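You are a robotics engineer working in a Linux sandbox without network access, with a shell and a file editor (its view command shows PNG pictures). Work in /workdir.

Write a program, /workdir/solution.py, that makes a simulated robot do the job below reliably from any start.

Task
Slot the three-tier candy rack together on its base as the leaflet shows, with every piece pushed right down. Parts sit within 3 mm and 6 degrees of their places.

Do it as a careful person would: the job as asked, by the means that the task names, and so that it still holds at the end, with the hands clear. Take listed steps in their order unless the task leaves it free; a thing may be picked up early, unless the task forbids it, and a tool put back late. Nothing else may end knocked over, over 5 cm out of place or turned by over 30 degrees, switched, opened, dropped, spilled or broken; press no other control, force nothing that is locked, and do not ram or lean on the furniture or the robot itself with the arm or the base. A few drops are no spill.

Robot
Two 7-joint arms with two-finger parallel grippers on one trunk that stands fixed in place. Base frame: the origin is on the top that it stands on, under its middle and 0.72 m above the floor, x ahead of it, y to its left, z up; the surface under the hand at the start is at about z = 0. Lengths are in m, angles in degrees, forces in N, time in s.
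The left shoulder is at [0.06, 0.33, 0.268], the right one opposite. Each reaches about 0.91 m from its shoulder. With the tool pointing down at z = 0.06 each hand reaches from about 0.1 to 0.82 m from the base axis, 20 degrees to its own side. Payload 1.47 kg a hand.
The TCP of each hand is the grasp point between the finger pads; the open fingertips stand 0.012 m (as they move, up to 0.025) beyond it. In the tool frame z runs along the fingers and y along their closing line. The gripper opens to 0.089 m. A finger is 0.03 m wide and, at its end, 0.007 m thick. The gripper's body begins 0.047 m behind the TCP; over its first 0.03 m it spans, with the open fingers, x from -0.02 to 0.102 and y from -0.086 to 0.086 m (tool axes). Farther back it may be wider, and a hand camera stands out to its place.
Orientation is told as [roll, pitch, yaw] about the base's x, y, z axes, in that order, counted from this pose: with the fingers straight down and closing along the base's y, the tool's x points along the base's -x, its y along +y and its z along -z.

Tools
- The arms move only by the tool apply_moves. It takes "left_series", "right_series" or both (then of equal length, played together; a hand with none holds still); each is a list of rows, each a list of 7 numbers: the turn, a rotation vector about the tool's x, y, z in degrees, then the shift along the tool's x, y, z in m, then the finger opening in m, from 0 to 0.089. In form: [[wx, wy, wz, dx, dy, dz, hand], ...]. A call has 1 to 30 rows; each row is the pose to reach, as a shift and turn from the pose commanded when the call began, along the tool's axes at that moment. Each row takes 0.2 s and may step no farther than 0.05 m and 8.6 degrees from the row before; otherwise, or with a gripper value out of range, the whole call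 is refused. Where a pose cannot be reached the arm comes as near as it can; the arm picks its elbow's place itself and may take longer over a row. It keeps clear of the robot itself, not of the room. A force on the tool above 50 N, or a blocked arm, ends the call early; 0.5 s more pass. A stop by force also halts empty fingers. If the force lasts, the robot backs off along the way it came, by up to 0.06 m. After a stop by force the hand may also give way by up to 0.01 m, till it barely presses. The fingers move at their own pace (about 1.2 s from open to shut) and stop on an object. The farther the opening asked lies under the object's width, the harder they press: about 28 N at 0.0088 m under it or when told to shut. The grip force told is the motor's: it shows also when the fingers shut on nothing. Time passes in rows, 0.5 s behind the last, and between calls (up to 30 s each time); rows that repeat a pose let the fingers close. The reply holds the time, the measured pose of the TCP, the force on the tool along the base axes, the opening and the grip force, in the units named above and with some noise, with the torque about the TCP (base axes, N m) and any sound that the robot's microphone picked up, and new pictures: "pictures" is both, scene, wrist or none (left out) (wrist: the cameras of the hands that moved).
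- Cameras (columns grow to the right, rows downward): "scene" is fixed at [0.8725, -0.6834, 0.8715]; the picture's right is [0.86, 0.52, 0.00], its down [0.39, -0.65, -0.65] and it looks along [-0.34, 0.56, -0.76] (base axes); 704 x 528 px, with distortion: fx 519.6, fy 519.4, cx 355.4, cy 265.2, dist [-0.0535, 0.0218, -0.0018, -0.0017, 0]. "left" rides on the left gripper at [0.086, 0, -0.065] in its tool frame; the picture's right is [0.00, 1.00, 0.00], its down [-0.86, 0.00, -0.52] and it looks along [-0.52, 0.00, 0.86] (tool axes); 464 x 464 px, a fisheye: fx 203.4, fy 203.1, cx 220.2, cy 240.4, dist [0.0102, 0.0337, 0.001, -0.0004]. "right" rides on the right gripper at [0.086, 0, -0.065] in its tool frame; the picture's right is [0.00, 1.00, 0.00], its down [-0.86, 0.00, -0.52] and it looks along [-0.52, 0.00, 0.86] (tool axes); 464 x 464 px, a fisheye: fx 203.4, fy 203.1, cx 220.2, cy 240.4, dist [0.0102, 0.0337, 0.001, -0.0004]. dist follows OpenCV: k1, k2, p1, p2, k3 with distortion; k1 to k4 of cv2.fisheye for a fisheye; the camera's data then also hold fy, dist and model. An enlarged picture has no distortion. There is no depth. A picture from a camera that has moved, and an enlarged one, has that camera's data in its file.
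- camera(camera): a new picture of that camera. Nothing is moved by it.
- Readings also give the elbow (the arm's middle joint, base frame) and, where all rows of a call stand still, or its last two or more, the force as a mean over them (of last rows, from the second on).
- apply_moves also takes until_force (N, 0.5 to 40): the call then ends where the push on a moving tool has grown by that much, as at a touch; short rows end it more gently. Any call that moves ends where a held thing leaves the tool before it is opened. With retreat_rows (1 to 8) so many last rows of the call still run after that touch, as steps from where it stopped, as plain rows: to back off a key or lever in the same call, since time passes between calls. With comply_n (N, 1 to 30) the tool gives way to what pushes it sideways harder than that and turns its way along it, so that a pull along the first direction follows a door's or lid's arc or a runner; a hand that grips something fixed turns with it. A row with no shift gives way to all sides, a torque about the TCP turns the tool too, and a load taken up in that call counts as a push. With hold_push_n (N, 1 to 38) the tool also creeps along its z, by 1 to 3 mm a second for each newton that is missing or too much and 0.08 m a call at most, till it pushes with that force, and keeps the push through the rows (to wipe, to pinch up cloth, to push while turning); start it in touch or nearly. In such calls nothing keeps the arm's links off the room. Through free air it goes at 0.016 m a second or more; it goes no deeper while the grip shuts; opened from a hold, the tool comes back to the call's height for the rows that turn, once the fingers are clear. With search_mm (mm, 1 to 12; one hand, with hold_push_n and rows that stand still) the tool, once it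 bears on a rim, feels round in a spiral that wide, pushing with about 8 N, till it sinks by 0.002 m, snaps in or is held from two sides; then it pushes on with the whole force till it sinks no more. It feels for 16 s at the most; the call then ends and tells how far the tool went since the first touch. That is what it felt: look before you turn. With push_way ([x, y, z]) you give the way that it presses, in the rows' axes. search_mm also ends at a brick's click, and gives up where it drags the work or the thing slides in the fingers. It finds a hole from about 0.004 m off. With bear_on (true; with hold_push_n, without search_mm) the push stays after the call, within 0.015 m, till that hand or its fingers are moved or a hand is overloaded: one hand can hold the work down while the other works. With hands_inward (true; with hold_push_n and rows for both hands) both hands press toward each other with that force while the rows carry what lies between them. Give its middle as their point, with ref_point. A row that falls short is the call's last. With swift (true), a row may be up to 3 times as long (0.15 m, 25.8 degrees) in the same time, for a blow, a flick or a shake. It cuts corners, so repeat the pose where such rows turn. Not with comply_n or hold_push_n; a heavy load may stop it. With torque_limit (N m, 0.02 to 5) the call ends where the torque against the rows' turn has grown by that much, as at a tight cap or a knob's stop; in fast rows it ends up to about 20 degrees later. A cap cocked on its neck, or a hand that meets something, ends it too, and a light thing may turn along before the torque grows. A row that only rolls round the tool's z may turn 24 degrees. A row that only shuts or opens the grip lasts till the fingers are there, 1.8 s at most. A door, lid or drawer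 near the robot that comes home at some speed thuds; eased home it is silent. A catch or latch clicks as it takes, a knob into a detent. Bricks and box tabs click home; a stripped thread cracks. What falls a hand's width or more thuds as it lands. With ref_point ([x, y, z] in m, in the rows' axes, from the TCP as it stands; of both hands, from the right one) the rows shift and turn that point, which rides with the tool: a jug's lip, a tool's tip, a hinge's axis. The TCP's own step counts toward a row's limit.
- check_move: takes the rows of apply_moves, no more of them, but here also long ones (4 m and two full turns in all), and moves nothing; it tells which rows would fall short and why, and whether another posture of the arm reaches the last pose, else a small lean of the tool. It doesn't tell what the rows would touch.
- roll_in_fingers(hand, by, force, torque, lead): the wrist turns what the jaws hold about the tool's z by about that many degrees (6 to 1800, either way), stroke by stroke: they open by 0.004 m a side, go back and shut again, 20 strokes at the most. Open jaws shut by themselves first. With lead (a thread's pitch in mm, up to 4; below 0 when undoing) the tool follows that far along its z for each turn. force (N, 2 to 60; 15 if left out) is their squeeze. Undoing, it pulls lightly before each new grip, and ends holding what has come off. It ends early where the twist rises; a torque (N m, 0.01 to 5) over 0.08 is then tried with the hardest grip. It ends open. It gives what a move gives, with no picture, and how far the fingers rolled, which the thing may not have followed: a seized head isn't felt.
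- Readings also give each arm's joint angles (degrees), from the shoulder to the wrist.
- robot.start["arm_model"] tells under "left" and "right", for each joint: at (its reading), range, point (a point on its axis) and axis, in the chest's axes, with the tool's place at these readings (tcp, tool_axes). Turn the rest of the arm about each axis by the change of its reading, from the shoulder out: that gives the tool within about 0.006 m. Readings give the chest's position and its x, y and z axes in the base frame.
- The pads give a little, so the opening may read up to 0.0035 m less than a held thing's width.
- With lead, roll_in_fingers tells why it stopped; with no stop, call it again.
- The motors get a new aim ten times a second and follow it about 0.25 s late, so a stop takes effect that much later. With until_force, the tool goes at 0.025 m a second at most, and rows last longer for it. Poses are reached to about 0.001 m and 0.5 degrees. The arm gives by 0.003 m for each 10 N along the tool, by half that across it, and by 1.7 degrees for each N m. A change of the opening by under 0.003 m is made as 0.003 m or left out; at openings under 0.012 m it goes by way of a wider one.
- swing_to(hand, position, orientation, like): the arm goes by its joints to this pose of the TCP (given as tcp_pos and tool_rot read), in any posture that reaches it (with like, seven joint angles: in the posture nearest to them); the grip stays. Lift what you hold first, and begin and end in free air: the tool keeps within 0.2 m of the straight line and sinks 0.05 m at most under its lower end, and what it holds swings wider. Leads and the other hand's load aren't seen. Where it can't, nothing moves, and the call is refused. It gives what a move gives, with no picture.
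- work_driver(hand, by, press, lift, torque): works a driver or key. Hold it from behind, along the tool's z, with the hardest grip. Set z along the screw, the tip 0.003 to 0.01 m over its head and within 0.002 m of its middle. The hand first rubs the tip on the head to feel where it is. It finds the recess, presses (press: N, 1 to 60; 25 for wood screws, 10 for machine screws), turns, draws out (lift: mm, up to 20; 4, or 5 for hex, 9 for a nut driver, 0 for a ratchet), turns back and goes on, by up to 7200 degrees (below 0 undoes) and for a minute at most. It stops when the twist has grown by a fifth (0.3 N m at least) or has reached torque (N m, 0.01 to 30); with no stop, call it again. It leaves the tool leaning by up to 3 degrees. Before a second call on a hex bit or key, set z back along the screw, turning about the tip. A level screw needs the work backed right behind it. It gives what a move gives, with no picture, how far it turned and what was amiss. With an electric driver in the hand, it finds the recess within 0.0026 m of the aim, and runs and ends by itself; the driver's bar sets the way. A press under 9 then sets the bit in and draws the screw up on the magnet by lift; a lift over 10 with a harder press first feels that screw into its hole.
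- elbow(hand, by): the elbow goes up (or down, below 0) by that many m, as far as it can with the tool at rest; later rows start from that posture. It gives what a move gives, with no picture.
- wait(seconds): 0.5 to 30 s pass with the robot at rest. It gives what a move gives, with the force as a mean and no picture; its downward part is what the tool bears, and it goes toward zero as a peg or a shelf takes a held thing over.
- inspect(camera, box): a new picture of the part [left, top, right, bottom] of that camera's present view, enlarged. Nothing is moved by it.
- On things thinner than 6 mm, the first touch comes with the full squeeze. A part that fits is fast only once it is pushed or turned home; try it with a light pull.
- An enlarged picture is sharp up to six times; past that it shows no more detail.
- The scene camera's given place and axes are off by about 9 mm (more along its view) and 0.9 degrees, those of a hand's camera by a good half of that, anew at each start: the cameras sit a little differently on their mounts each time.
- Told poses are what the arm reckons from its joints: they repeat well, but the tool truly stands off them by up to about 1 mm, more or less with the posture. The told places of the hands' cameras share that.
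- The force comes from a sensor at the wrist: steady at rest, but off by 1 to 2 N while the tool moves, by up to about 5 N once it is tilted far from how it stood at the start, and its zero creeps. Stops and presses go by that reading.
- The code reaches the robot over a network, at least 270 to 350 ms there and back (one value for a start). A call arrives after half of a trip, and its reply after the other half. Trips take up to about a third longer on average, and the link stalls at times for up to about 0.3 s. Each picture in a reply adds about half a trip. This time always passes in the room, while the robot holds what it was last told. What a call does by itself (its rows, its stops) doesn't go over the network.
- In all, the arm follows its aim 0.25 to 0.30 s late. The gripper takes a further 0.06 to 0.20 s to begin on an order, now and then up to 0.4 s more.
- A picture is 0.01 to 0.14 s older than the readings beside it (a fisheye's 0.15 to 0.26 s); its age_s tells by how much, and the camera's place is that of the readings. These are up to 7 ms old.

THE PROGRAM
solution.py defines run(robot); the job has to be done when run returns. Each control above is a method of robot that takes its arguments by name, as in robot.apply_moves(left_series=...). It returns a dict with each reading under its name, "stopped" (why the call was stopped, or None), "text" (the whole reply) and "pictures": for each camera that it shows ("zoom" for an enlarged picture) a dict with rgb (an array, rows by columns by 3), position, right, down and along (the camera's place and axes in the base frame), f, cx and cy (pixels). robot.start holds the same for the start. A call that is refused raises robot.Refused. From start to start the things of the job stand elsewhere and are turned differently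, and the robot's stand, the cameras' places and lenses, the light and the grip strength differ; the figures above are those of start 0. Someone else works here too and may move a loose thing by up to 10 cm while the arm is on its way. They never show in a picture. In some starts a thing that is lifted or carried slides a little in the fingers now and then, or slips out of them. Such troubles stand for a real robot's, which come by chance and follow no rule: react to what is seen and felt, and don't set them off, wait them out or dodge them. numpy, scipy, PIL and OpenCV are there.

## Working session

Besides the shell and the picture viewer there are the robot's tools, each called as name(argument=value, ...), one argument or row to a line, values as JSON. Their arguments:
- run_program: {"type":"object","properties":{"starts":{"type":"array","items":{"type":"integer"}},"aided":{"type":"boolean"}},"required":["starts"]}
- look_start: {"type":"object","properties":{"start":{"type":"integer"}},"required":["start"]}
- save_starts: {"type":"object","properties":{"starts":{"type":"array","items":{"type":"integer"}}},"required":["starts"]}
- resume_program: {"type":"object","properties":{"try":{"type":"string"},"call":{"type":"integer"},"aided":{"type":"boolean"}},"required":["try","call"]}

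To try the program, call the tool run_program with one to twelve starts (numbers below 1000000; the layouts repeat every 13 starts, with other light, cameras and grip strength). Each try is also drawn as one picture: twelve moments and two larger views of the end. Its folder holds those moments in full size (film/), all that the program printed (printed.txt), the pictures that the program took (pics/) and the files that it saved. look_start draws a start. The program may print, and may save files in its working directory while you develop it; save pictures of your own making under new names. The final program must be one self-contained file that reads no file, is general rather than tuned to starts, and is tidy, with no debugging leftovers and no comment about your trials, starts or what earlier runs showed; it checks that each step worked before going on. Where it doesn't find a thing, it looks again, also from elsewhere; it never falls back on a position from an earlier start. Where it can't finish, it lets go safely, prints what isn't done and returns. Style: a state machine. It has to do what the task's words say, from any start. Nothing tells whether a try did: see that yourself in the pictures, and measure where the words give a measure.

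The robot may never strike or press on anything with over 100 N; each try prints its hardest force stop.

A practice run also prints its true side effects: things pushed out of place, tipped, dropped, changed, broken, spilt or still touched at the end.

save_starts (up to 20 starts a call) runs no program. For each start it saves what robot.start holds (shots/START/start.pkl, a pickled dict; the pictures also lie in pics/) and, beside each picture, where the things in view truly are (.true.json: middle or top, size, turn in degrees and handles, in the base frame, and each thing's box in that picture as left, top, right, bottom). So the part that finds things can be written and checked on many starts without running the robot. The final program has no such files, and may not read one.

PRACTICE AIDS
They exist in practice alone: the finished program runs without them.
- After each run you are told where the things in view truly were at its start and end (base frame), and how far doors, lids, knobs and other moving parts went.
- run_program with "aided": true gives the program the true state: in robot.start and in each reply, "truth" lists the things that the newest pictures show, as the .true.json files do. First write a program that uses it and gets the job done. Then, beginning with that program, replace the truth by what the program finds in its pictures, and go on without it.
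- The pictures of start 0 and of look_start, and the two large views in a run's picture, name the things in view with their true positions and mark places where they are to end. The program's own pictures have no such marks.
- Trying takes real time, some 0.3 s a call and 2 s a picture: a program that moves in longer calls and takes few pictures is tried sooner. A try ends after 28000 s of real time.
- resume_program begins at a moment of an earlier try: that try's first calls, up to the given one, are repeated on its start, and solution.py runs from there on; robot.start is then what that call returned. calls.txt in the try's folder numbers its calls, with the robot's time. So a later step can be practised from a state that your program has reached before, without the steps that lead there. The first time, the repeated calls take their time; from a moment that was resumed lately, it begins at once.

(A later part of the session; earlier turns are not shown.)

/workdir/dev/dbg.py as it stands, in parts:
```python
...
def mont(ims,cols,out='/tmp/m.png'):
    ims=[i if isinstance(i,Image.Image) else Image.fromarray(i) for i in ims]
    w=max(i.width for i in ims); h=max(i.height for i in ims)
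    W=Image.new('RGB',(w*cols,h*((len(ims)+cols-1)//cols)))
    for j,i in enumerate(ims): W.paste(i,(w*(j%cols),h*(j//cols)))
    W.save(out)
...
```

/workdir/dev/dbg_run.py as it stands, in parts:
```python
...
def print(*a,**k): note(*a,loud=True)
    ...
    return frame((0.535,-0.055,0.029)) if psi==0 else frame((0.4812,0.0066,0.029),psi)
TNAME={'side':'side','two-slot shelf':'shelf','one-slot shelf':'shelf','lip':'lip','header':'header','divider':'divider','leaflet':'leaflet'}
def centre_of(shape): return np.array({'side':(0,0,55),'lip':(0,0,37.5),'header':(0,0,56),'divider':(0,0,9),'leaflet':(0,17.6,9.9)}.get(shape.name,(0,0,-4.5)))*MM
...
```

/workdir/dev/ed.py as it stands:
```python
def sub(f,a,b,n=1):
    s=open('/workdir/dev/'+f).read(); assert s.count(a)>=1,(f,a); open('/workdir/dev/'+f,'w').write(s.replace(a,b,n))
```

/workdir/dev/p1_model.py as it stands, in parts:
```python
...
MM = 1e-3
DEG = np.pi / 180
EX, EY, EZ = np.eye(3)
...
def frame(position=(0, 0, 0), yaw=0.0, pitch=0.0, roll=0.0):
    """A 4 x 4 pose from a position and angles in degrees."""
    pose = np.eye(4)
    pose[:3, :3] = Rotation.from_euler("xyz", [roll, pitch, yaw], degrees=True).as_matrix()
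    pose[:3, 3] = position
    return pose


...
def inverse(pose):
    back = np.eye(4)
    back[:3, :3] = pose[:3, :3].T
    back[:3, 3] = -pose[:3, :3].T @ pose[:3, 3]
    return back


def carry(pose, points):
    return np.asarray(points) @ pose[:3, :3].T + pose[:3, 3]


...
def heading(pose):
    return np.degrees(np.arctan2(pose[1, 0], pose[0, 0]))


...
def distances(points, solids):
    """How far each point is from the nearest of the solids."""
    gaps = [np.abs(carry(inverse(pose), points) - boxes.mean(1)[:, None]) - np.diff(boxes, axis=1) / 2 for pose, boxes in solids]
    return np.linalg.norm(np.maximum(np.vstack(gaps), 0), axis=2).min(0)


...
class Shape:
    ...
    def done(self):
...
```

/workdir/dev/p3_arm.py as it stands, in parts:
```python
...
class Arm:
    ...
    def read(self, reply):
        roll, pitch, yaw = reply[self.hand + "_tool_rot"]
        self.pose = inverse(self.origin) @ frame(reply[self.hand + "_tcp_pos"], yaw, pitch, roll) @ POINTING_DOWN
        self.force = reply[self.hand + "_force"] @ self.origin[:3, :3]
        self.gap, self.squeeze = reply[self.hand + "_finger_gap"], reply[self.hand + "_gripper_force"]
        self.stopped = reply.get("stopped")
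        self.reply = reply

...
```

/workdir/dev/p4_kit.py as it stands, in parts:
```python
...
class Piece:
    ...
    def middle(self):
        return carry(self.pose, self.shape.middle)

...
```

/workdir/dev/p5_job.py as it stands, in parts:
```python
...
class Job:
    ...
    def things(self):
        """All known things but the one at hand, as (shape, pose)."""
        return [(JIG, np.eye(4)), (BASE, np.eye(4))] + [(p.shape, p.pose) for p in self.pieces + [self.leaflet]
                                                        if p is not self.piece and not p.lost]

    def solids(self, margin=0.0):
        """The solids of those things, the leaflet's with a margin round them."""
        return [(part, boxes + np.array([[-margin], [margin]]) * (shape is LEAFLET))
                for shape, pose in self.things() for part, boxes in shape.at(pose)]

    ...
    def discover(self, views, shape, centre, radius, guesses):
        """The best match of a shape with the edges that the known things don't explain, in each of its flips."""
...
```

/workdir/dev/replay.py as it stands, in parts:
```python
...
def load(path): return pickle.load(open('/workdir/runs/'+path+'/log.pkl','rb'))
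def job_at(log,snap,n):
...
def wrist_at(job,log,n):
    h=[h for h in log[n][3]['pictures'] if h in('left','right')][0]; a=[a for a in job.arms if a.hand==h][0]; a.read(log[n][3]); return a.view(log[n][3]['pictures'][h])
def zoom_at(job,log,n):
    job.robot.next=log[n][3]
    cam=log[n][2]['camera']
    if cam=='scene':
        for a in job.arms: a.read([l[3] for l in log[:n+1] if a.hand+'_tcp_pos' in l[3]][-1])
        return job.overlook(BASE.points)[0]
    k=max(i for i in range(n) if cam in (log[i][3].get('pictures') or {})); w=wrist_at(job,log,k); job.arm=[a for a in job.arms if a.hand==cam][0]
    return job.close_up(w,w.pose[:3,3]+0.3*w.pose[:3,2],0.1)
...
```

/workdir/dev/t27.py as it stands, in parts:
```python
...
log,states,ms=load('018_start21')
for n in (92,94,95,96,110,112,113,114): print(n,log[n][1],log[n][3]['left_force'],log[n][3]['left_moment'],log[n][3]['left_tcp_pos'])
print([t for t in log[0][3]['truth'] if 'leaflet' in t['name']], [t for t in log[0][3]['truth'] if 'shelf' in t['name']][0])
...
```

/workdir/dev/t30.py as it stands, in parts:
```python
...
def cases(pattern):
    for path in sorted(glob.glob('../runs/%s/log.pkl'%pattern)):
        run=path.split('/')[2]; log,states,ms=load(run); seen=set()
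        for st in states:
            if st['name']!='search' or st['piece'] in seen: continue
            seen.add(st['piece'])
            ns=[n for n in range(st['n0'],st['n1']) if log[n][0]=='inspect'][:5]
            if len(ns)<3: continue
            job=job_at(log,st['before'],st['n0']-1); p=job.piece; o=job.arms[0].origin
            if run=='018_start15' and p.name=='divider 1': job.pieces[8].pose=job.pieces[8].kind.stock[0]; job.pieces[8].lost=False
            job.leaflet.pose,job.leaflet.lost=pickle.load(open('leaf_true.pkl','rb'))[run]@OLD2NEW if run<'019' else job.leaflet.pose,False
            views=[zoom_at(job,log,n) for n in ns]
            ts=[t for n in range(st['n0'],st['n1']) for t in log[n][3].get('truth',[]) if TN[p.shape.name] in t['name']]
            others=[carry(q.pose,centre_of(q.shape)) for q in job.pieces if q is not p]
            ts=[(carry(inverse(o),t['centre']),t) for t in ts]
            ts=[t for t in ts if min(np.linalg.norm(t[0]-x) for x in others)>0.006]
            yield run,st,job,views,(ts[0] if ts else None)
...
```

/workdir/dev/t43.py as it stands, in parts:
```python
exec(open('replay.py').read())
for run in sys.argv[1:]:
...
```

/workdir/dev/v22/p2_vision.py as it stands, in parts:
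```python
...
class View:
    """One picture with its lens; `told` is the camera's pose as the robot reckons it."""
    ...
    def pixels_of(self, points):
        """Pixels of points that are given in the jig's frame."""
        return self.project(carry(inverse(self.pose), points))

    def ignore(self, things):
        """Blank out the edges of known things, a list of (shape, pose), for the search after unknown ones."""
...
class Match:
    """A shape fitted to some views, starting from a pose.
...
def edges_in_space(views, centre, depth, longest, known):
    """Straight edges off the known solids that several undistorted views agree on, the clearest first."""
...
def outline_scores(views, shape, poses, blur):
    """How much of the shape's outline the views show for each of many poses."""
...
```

View /tmp/m.png

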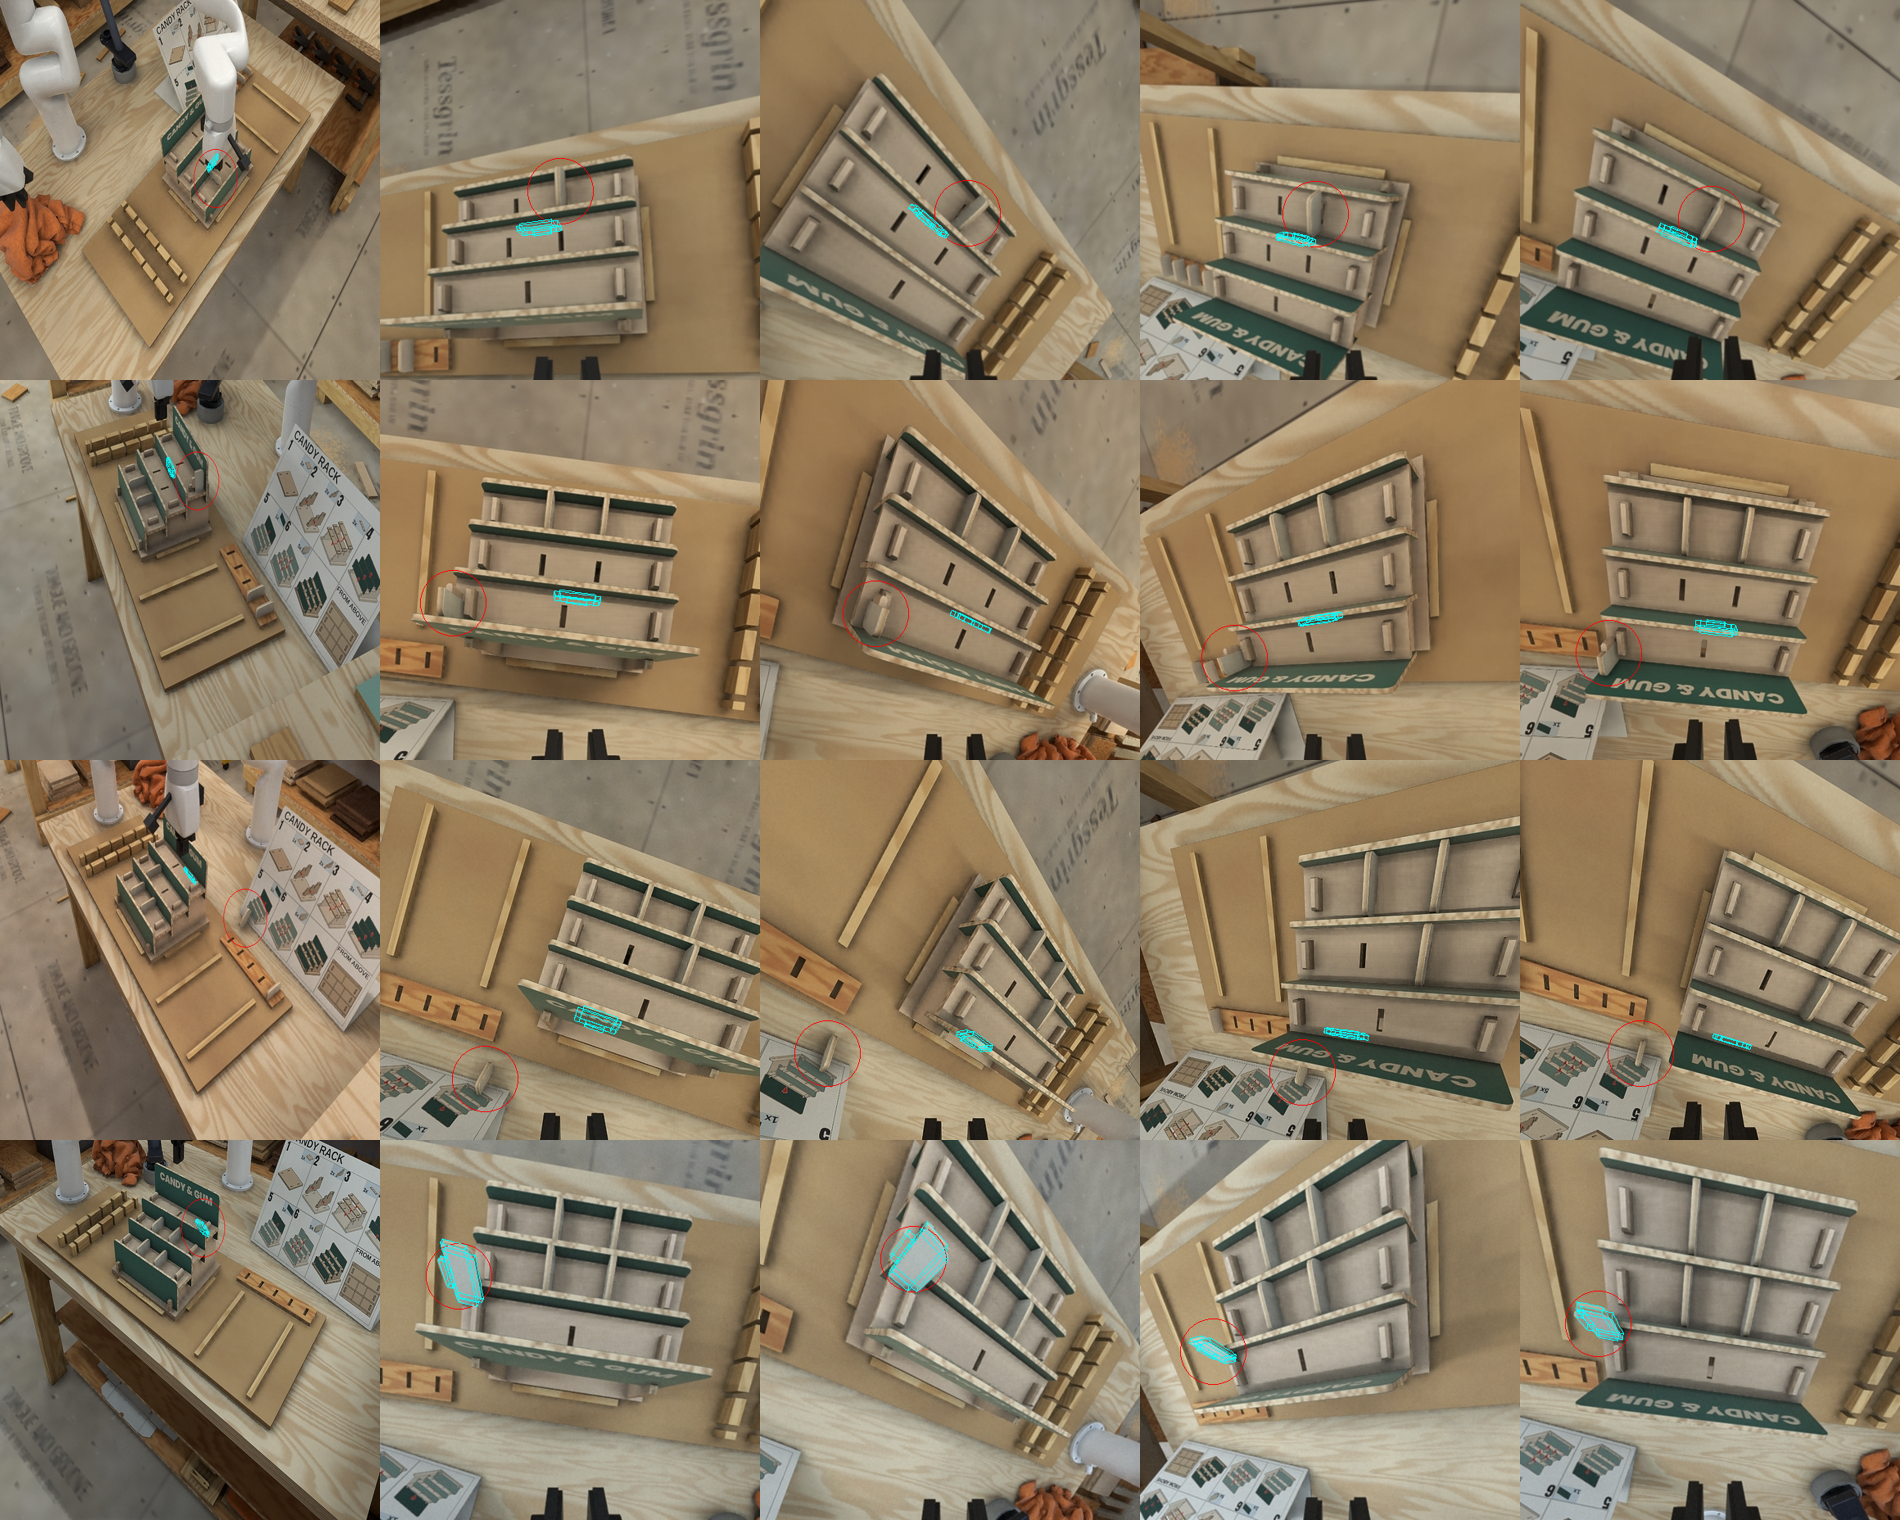

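```bash
cd /workdir/dev; cat > mkcases.py <<'E'
# collect first searches after each drop, with true poses -> /workdir/dev/cases/*.pkl
exec(open('replay.py').read())
import os
os.makedirs('cases',exist_ok=True)
TN={'side':'side','two-slot shelf':'shelf','one-slot shelf':'shelf','lip':'lip','header':'header','divider':'divider'}
def centre_of(shape): return np.array({'side':(0,0,55),'lip':(0,0,37.5),'header':(0,0,56),'divider':(0,0,9)}.get(shape.name,(0,0,-4.5)))*MM
for path in sorted(glob.glob('../runs/%s/log.pkl'%sys.argv[1])):
    run=path.split('/')[2]; log,states,ms=load(run); done=[]
    for st in states:
        if st['name']!='search': continue
        ns=[n for n in range(st['n0'],st['n1']) if log[n][0]=='inspect' and log[n][2]['camera']!='scene'][:5]
        if len(ns)<3: continue
        job=job_at(log,st['before'],st['n0']-1); p=job.piece; o=job.arms[0].origin
        ts=[t for n in range(ns[0]-1,ns[-1]+1) for t in log[n][3].get('truth',[]) if TN[p.shape.name] in t['name']]
        others=[carry(q.pose,centre_of(q.shape)) for q in job.pieces if q is not p]
        ts=[(carry(inverse(o),t['centre']),t) for t in ts]
        ts=[t for t in ts if min(np.linalg.norm(t[0]-x) for x in others)>0.006]
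        if not ts: print(run,p.name,'no truth'); continue
        c,t=ts[-1]; centre=p.middle()*[1,1,0]+0.03*EZ
        if any(k==st['piece'] and np.linalg.norm(c-c0)<0.003 and np.linalg.norm(centre-e0)<0.03 for k,c0,e0 in done): continue
        done.append((st['piece'],c,centre))
        views=[zoom_at(job,log,n) for n in ns]
        for v in views: v.ignore(job.things())
        cand=[frame(c,t['yaw']-heading(o)+y,pi,ro)@frame(-centre_of(p.shape)) for y in (0,180) for pi in range(-90,91,3) for ro in range(-180,180,3) if abs(np.degrees(np.arccos(np.clip(np.cos(pi*DEG)*np.cos(ro*DEG),-1,1)))-t['tilt'])<2.5]
        cand=np.array(cand); sc=outline_scores(views,p.shape,cand,1.5)
        best=max((Match(views,p.shape,q,(1.5,1.5,1.5,3,3,3),job.solids()) for q in cand[np.argsort(-sc)[:8]]),key=lambda m:m.evidence)
        print(run,st['n0'],p.name,(c/MM).round(),t['tilt'],'dist %.0f'%(np.linalg.norm((c-centre))/MM),'true ev %.2f sup %.2f off %.1f'%(best.evidence,best.support,np.linalg.norm(carry(best.pose,centre_of(p.shape))-c)/MM),flush=True)
        pickle.dump(dict(start={k:v for k,v in log[0][3].items()},snap=st['before'],views=[(v.data,v.pose,v.hiders) for v in views],centre=centre,true=best.pose,ev=best.evidence,
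                         reply=[l[3] for l in log[:st['n0']] if 'left_tcp_pos' in l[3] and not l[3].get('pictures')][-1]),open('cases/%s_%d_%s.pkl'%(run,st['n0'],p.name.replace(' ','')),'wb'))
E
(OMP_NUM_THREADS=1 python mkcases.py '02[013]_*' > /tmp/c1.txt 2>&1 &  OMP_NUM_THREADS=1 python mkcases.py '022_*' > /tmp/c2.txt 2>&1; wait); cat /tmp/c1.txt /tmp/c2.txt | grep -i -E "divider|error|Trace"; ls cases | wc -l; du -sh cases
```

```text
020_start48 327 divider 4 [-130.  346.    5.] 0 dist 65 true ev 0.55 sup 0.77 off 1.3
021_start73 320 divider 5 [  2. 175. -12.] 90 dist 104 true ev 0.88 sup 0.80 off 1.1
023_start46 336 divider 1 [-220.  256.  -25.] 90 dist 115 true ev 1.81 sup 0.91 off 1.2
023_start49 427 divider 1 [ 63. -34.  77.] 18 dist 47 true ev 0.37 sup 0.77 off 0.3
023_start49 476 divider 1 [ 63. -34.  77.] 18 dist 68 true ev 0.62 sup 0.82 off 0.9
023_start53 274 divider 3 [-70. 108. 135.] 90 dist 164 true ev 0.71 sup 0.84 off 0.8
023_start53 292 divider 3 [-70. 108. 135.] 90 dist 164 true ev 0.73 sup 0.85 off 0.8
023_start53 311 divider 3 [-70. 108. 135.] 90 dist 154 true ev 0.33 sup 0.82 off 0.9
023_start53 368 divider 3 [-70. 108. 135.] 90 dist 234 true ev -0.17 sup 0.46 off 0.7
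023_start54 227 divider 1 [-200.  184.  -26.] 90 dist 129 true ev 0.91 sup 0.83 off 0.5
023_start54 249 divider 1 [-197.  271.  -26.] 90 dist 57 true ev 1.26 sup 0.85 off 0.4
023_start54 298 divider 1 [-253.   -6.  -26.] 90 dist 75 true ev 1.22 sup 0.89 off 0.5
023_start54 397 divider 4 [-216.  179.   -5.] 44 dist 213 true ev 0.94 sup 0.83 off 1.7
023_start54 449 divider 4 [-216.  179.   -5.] 44 dist 190 true ev 0.83 sup 0.81 off 1.6
023_start54 510 divider 4 [-216.  179.   -5.] 44 dist 70 true ev 1.05 sup 0.87 off 1.3
023_start58 300 divider 5 [-31. 111. 134.] 95 dist 154 true ev 1.41 sup 0.88 off 1.2
023_start58 321 divider 5 [-49.  69. 121.] 121 dist 91 true ev 1.32 sup 0.91 off 1.0
023_start58 373 divider 5 [-52.  69. 113.] 90 dist 83 true ev 0.78 sup 0.81 off 1.4
022_start40 238 divider 2 [62. 32. 74.] 18 dist 44 true ev 0.41 sup 0.89 off 0.6
022_start40 288 divider 3 [-131.  299.    3.] 0 dist 71 true ev 0.78 sup 0.82 off 1.3
022_start41 247 divider 1 [ 61. -33.  75.] 14 dist 45 true ev 0.39 sup 0.79 off 1.5
022_start45 308 divider 2 [-25. 158. -13.] 90 dist 129 true ev 0.83 sup 0.89 off 1.1
022_start46 364 divider 1 [-131.  208.    5.] 0 dist 25 true ev 0.99 sup 0.89 off 2.1
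81
430M	cases
```

```bash
cd /workdir/dev; cat > t45.py <<'E'
import os; os.environ['OMP_NUM_THREADS']='1'; os.environ['OPENBLAS_NUM_THREADS']='1'
exec(open('replay.py').read())
cv2.setNumThreads(1)
def getcase(path):
    c=pickle.load(open(path,'rb')); log=[('start','',{},c['start']),('x','',{},c['reply'])]
    job=job_at(log,c['snap'],1); views=[]
    for d,pose,h in c['views']:
        v=View(d); v.pose,v.hiders=pose,h; views.append(v)
    return c,job,views
def far(shape,a,b): return cKDTree(carry(a,shape.points)).query(carry(b,shape.points))[0].max()/MM
def one(path):
    c,job,views=getcase(path); p=job.piece; t0=time.time(); all_=[]
    M0=Match.__init__
    def minit(s,*a,**k): M0(s,*a,**k); all_.append(s)
    Match.__init__=minit
    ms=job.discover(views,p.shape,c['centre'],0.2,p.kind.stock+[p.goal]); Match.__init__=M0
    m=max(ms,key=lambda m:m.evidence) if ms else None
    false=sorted([x for x in all_ if far(p.shape,x.pose,c['true'])>16],key=lambda m:-m.evidence)[:1]
    d=far(p.shape,m.pose,c['true']) if m else 0
    def pen(x): 
        d=distances(carry(x.pose,p.shape.points[::4]),job.solids()); return 'ev %.2f sup %.2f in %.2f near %.2f min %.1f'%(x.evidence,x.support,np.mean(d<MM),np.mean(d<3.5*MM),d.min()/MM)
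    return '%s %-34s true ev %.2f | %s | false %s t %.0f'%('NONE' if not m else 'ok  ' if d<3.5 else 'BAD ',os.path.basename(path)[:-4],c['ev'],'%s err %.1f'%(pen(m),d) if m else '-',pen(false[0]) if false else '-',time.time()-t0)
if __name__=='__main__':
    from multiprocessing import Pool
    paths=sorted(p for pat in sys.argv[1:] for p in glob.glob('cases/%s.pkl'%pat))
    with Pool(2) as pool:
        for r in pool.imap(one,paths): print(r,flush=True)
E
python t45.py '*divider*'
```

```text
ok   020_start48_327_divider4           true ev 0.55 | ev 0.45 sup 0.73 in 0.32 near 0.36 min 0.0 err 2.8 | false ev 0.00 sup 0.89 in 0.85 near 0.97 min 0.0 t 9
ok   021_start73_320_divider5           true ev 0.88 | ev 0.91 sup 0.81 in 0.00 near 0.44 min 1.2 err 0.4 | false ev -0.29 sup 0.50 in 0.00 near 0.00 min 130.5 t 12
ok   022_start40_238_divider2           true ev 0.41 | ev 0.42 sup 0.88 in 0.19 near 0.45 min 0.0 err 0.9 | false ev 0.01 sup 0.84 in 0.62 near 0.97 min 0.0 t 10
ok   022_start40_288_divider3           true ev 0.78 | ev 0.77 sup 0.83 in 0.32 near 0.36 min 0.0 err 0.1 | false ev 0.24 sup 0.75 in 0.37 near 0.63 min 0.0 t 9
BAD  022_start41_247_divider1           true ev 0.39 | ev 0.15 sup 0.83 in 0.59 near 0.86 min 0.0 err 111.3 | false ev 0.19 sup 0.85 in 0.59 near 0.85 min 0.0 t 9
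ok   022_start45_308_divider2           true ev 0.83 | ev 0.84 sup 0.88 in 0.19 near 0.47 min 0.3 err 1.0 | false ev 0.00 sup 0.81 in 0.38 near 0.55 min 0.0 t 10
ok   022_start46_364_divider1           true ev 0.99 | ev 1.00 sup 0.90 in 0.33 near 0.37 min 0.0 err 0.1 | false ev 0.72 sup 0.84 in 0.38 near 0.64 min 0.0 t 8
ok   023_start46_336_divider1           true ev 1.81 | ev 1.80 sup 0.91 in 0.23 near 0.49 min 0.0 err 0.5 | false ev 0.00 sup 0.97 in 0.84 near 0.97 min 0.0 t 8
NONE 023_start49_427_divider1           true ev 0.37 | - | false ev 0.02 sup 0.67 in 0.68 near 1.00 min 0.0 t 9
NONE 023_start49_476_divider1           true ev 0.62 | - | false ev 0.04 sup 0.68 in 0.48 near 0.68 min 0.0 t 9
BAD  023_start53_274_divider3           true ev 0.71 | ev 0.57 sup 0.88 in 0.30 near 0.74 min 0.0 err 120.3 | false ev 0.57 sup 0.88 in 0.30 near 0.74 min 0.0 t 9
BAD  023_start53_292_divider3           true ev 0.73 | ev 0.64 sup 0.94 in 0.70 near 0.92 min 0.0 err 200.9 | false ev 0.64 sup 0.94 in 0.70 near 0.92 min 0.0 t 9
NONE 023_start53_311_divider3           true ev 0.33 | - | false ev 0.05 sup 0.72 in 0.71 near 0.96 min 0.0 t 8
BAD  023_start53_368_divider3           true ev -0.17 | ev 0.18 sup 0.72 in 0.51 near 1.00 min 0.0 err 235.7 | false ev 0.22 sup 0.73 in 0.55 near 1.00 min 0.0 t 6
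ok   023_start54_227_divider1           true ev 0.91 | ev 0.89 sup 0.83 in 0.33 near 0.59 min 0.0 err 0.1 | false ev 0.16 sup 0.70 in 0.53 near 1.00 min 0.0 t 8
ok   023_start54_249_divider1           true ev 1.26 | ev 1.25 sup 0.85 in 0.37 near 0.51 min 0.1 err 0.2 | false ev 0.62 sup 0.79 in 0.58 near 1.00 min 0.0 t 8
ok   023_start54_298_divider1           true ev 1.22 | ev 1.22 sup 0.89 in 0.33 near 0.49 min 0.2 err 0.5 | false ev 0.47 sup 0.80 in 0.58 near 0.77 min 0.0 t 6
NONE 023_start54_397_divider4           true ev 0.94 | - | false ev 0.00 sup 0.83 in 0.75 near 1.00 min 0.0 t 9
NONE 023_start54_449_divider4           true ev 0.83 | - | false ev 0.00 sup 0.87 in 0.52 near 0.96 min 0.0 t 8
BAD  023_start54_510_divider4           true ev 1.05 | ev 0.15 sup 0.71 in 0.56 near 1.00 min 0.0 err 87.0 | false ev 0.19 sup 0.72 in 0.56 near 0.92 min 0.0 t 6
ok   023_start58_300_divider5           true ev 1.41 | ev 1.28 sup 0.87 in 0.07 near 0.23 min 0.0 err 0.1 | false ev 0.20 sup 0.70 in 0.60 near 0.81 min 0.0 t 10
ok   023_start58_321_divider5           true ev 1.32 | ev 1.31 sup 0.91 in 0.14 near 0.38 min 0.4 err 0.0 | false ev 0.12 sup 0.74 in 0.36 near 0.81 min 0.0 t 9
ok   023_start58_373_divider5           true ev 0.78 | ev 0.71 sup 0.80 in 0.45 near 0.68 min 0.0 err 0.9 | false ev 0.00 sup 0.67 in 0.81 near 0.92 min 0.0 t 9
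```

```bash
cd /workdir/dev; cat > t46.py <<'E'
exec(open('t45.py').read().split("if __name__")[0])
ims=[]
for pat in sys.argv[1:]:
  for path in sorted(glob.glob('cases/%s.pkl'%pat)):
    c,job,views=getcase(path); p=job.piece
    for v in views: v.ignore(job.things())
    E=edges_in_space(views,c['centre'],0.2,p.shape.lines[0][0]+0.015,job.solids())
    tree=cKDTree(carry(c['true'],p.shape.points))
    good=[(i,round(np.linalg.norm(a-b)/MM),round(tree.query(np.linspace(a,b,5))[0].max()/MM,1)) for i,(a,b) in enumerate(E) if tree.query(np.linspace(a,b,5))[0].max()<0.006]
    print(path,len(E),good)
    for v in views:
        im=Image.fromarray((v.data['rgb']*(0.4+0.6*v.novel)).astype(np.uint8)); x,y=v.pixels_of(carry(c['true'],p.shape.middle))
        k=3; im=im.resize((im.width*k,im.height*k),Image.BICUBIC); d=ImageDraw.Draw(im)
        det=cv2.createLineSegmentDetector().detect(cv2.cvtColor(v.data['rgb'],cv2.COLOR_RGB2GRAY))[0].reshape(-1,4)
        for l in det: d.line(list((l+.5)*k),fill='red')
        ims.append(im.crop([int(x*k-180),int(y*k-180),int(x*k+180),int(y*k+180)]))
    ims+=[Image.new('RGB',(360,360))]*(5-len(views))
mont(ims,5)
E
python t46.py '022_start41_247*' '023_start49_427*' '023_start53_274*' '023_start54_510*'
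```

```text
cases/022_start41_247_divider1.pkl 255 [(14, 34, np.float64(3.7))]
cases/023_start49_427_divider1.pkl 234 [(0, 34, np.float64(2.5)), (3, 42, np.float64(2.4)), (7, 42, np.float64(3.0)), (9, 33, np.float64(5.8)), (17, 33, np.float64(3.5)), (29, 24, np.float64(5.2))]
cases/023_start53_274_divider3.pkl 230 []
cases/023_start54_510_divider4.pkl 215 []
```

View /tmp/m.png

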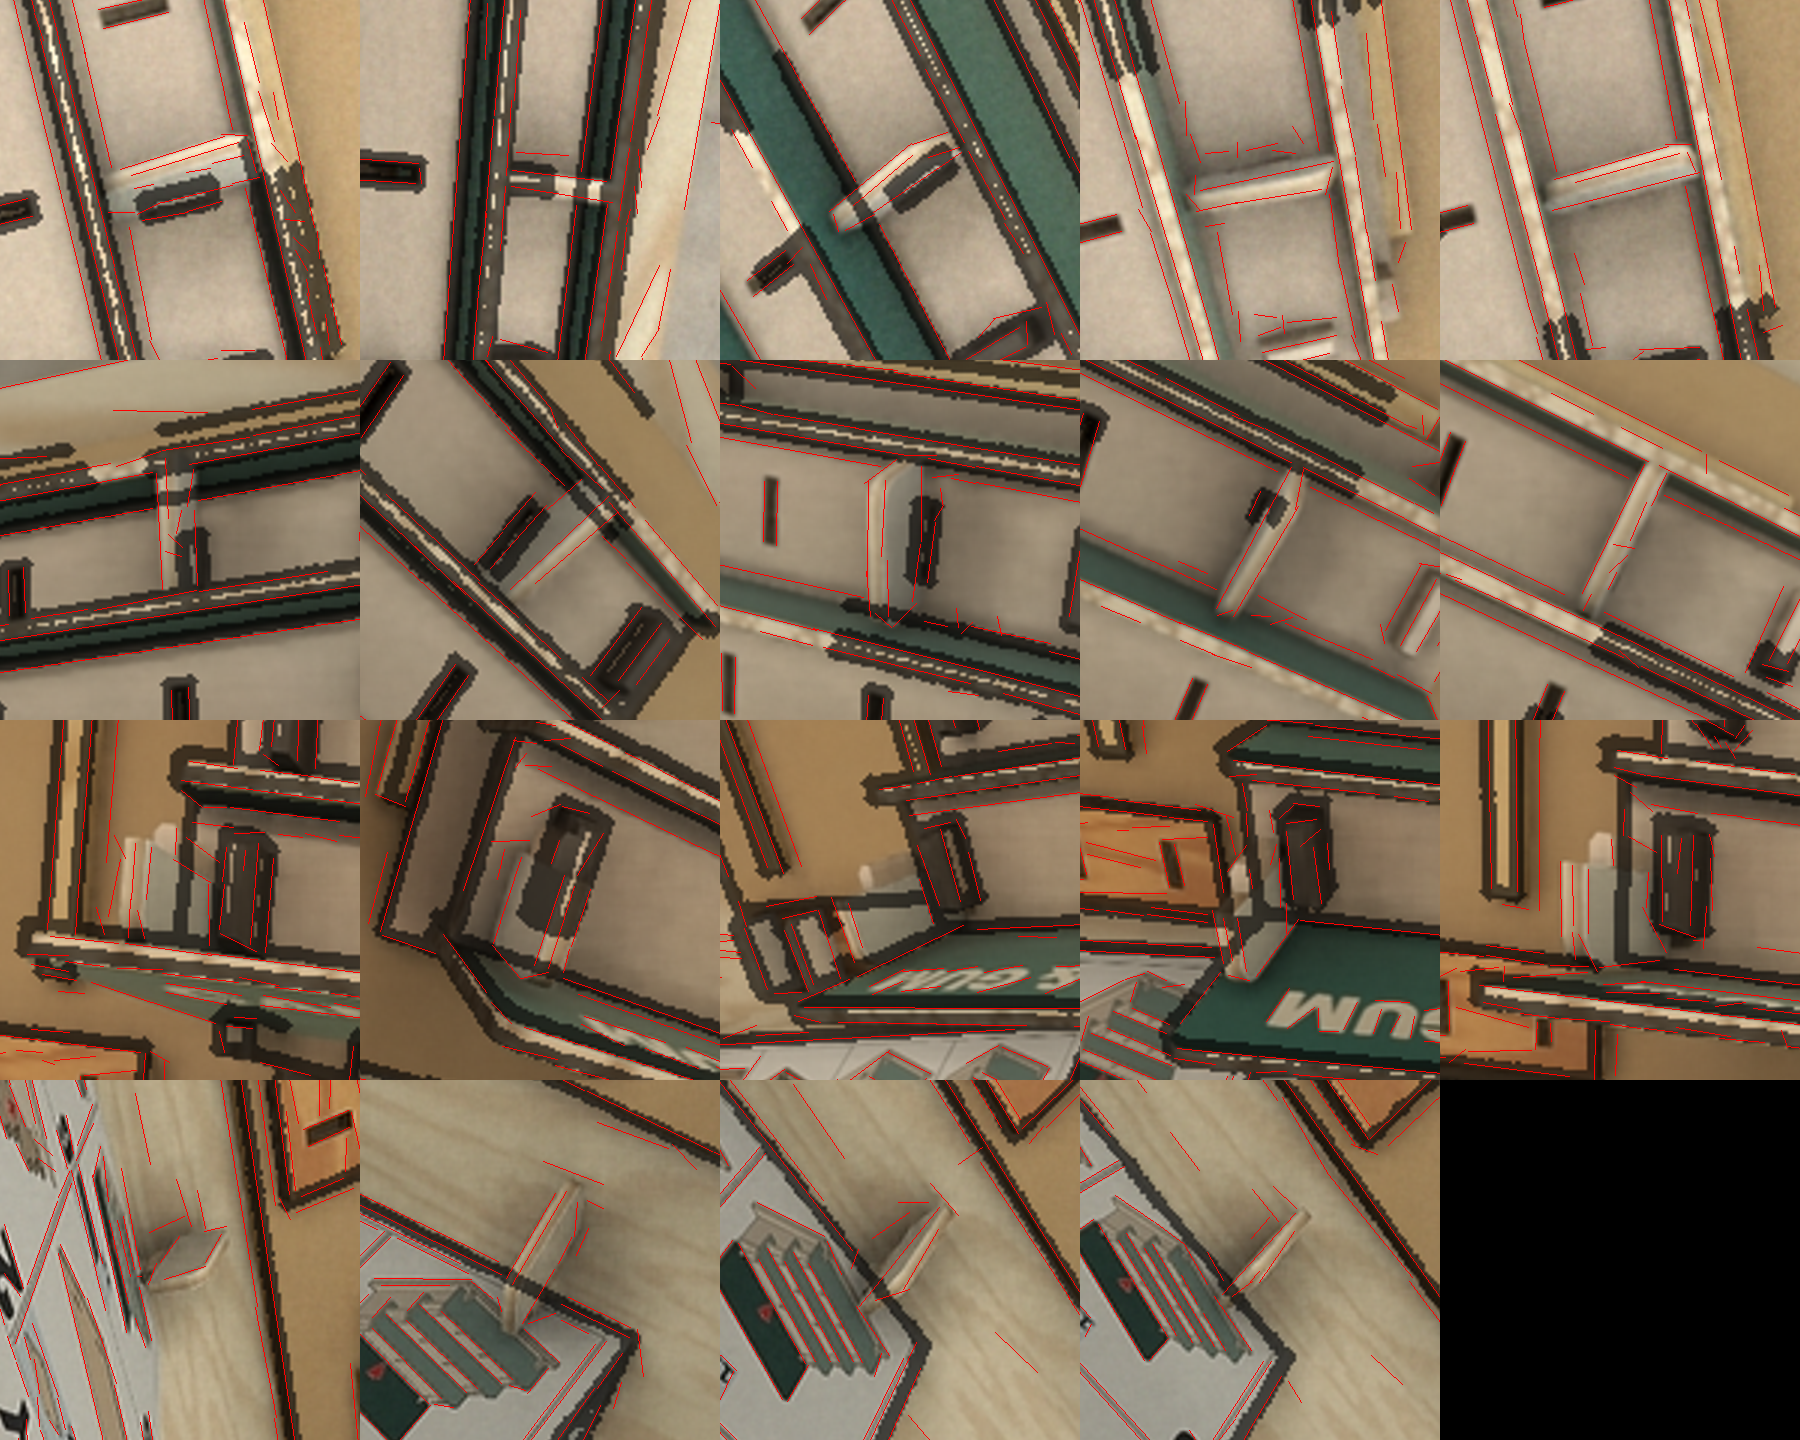

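```bash
cd /workdir/dev; cat > /tmp/e.py <<'E'
exec(open('/workdir/dev/ed.py').read())
sub('replay.py','''    k=max(i for i in range(n) if cam in''','''    for a in job.arms: a.read([l[3] for l in log[:n+1] if a.hand+'_tcp_pos' in l[3]][-1])
    k=max(i for i in range(n) if cam in''')
sub('mkcases.py',"pickle.dump(dict(start={k:v for k,v in log[0][3].items()}","pickle.dump(dict(start={k:v for k,v in log[0][3].items() if k!='truth'}")
E
python /tmp/e.py; rm cases/*; (OMP_NUM_THREADS=1 python mkcases.py '02[013]_*' > /tmp/c1.txt 2>&1 &  OMP_NUM_THREADS=1 python mkcases.py '022_*' > /tmp/c2.txt 2>&1; wait); ls cases | wc -l; python t45.py '*divider*' | cut -c1-170 | grep -v "^ok"
```

```text
81
NONE 023_start49_427_divider1           true ev 0.34 | - | false ev 0.00 sup 0.87 in 0.84 near 1.00 min 0.0 t 9
NONE 023_start49_476_divider1           true ev 0.62 | - | false ev 0.04 sup 0.68 in 0.48 near 0.68 min 0.0 t 9
BAD  023_start53_274_divider3           true ev 0.71 | ev 0.57 sup 0.88 in 0.30 near 0.74 min 0.0 err 120.3 | false ev 0.57 sup 0.88 in 0.30 near 0.74 min 0.0 t 9
BAD  023_start53_292_divider3           true ev 0.73 | ev 0.64 sup 0.94 in 0.70 near 0.92 min 0.0 err 200.9 | false ev 0.64 sup 0.94 in 0.70 near 0.92 min 0.0 t 8
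NONE 023_start53_311_divider3           true ev 0.33 | - | false ev 0.05 sup 0.72 in 0.71 near 0.96 min 0.0 t 8
BAD  023_start53_368_divider3           true ev -0.17 | ev 0.18 sup 0.72 in 0.51 near 1.00 min 0.0 err 235.7 | false ev 0.22 sup 0.73 in 0.55 near 1.00 min 0.0 t 6
NONE 023_start54_397_divider4           true ev 0.94 | - | false ev 0.00 sup 0.83 in 0.75 near 1.00 min 0.0 t 9
NONE 023_start54_449_divider4           true ev 0.83 | - | false ev 0.00 sup 0.87 in 0.52 near 0.96 min 0.0 t 8
BAD  023_start54_510_divider4           true ev 1.05 | ev 0.15 sup 0.71 in 0.56 near 1.00 min 0.0 err 87.0 | false ev 0.19 sup 0.72 in 0.56 near 0.92 min 0.0 t 6
```

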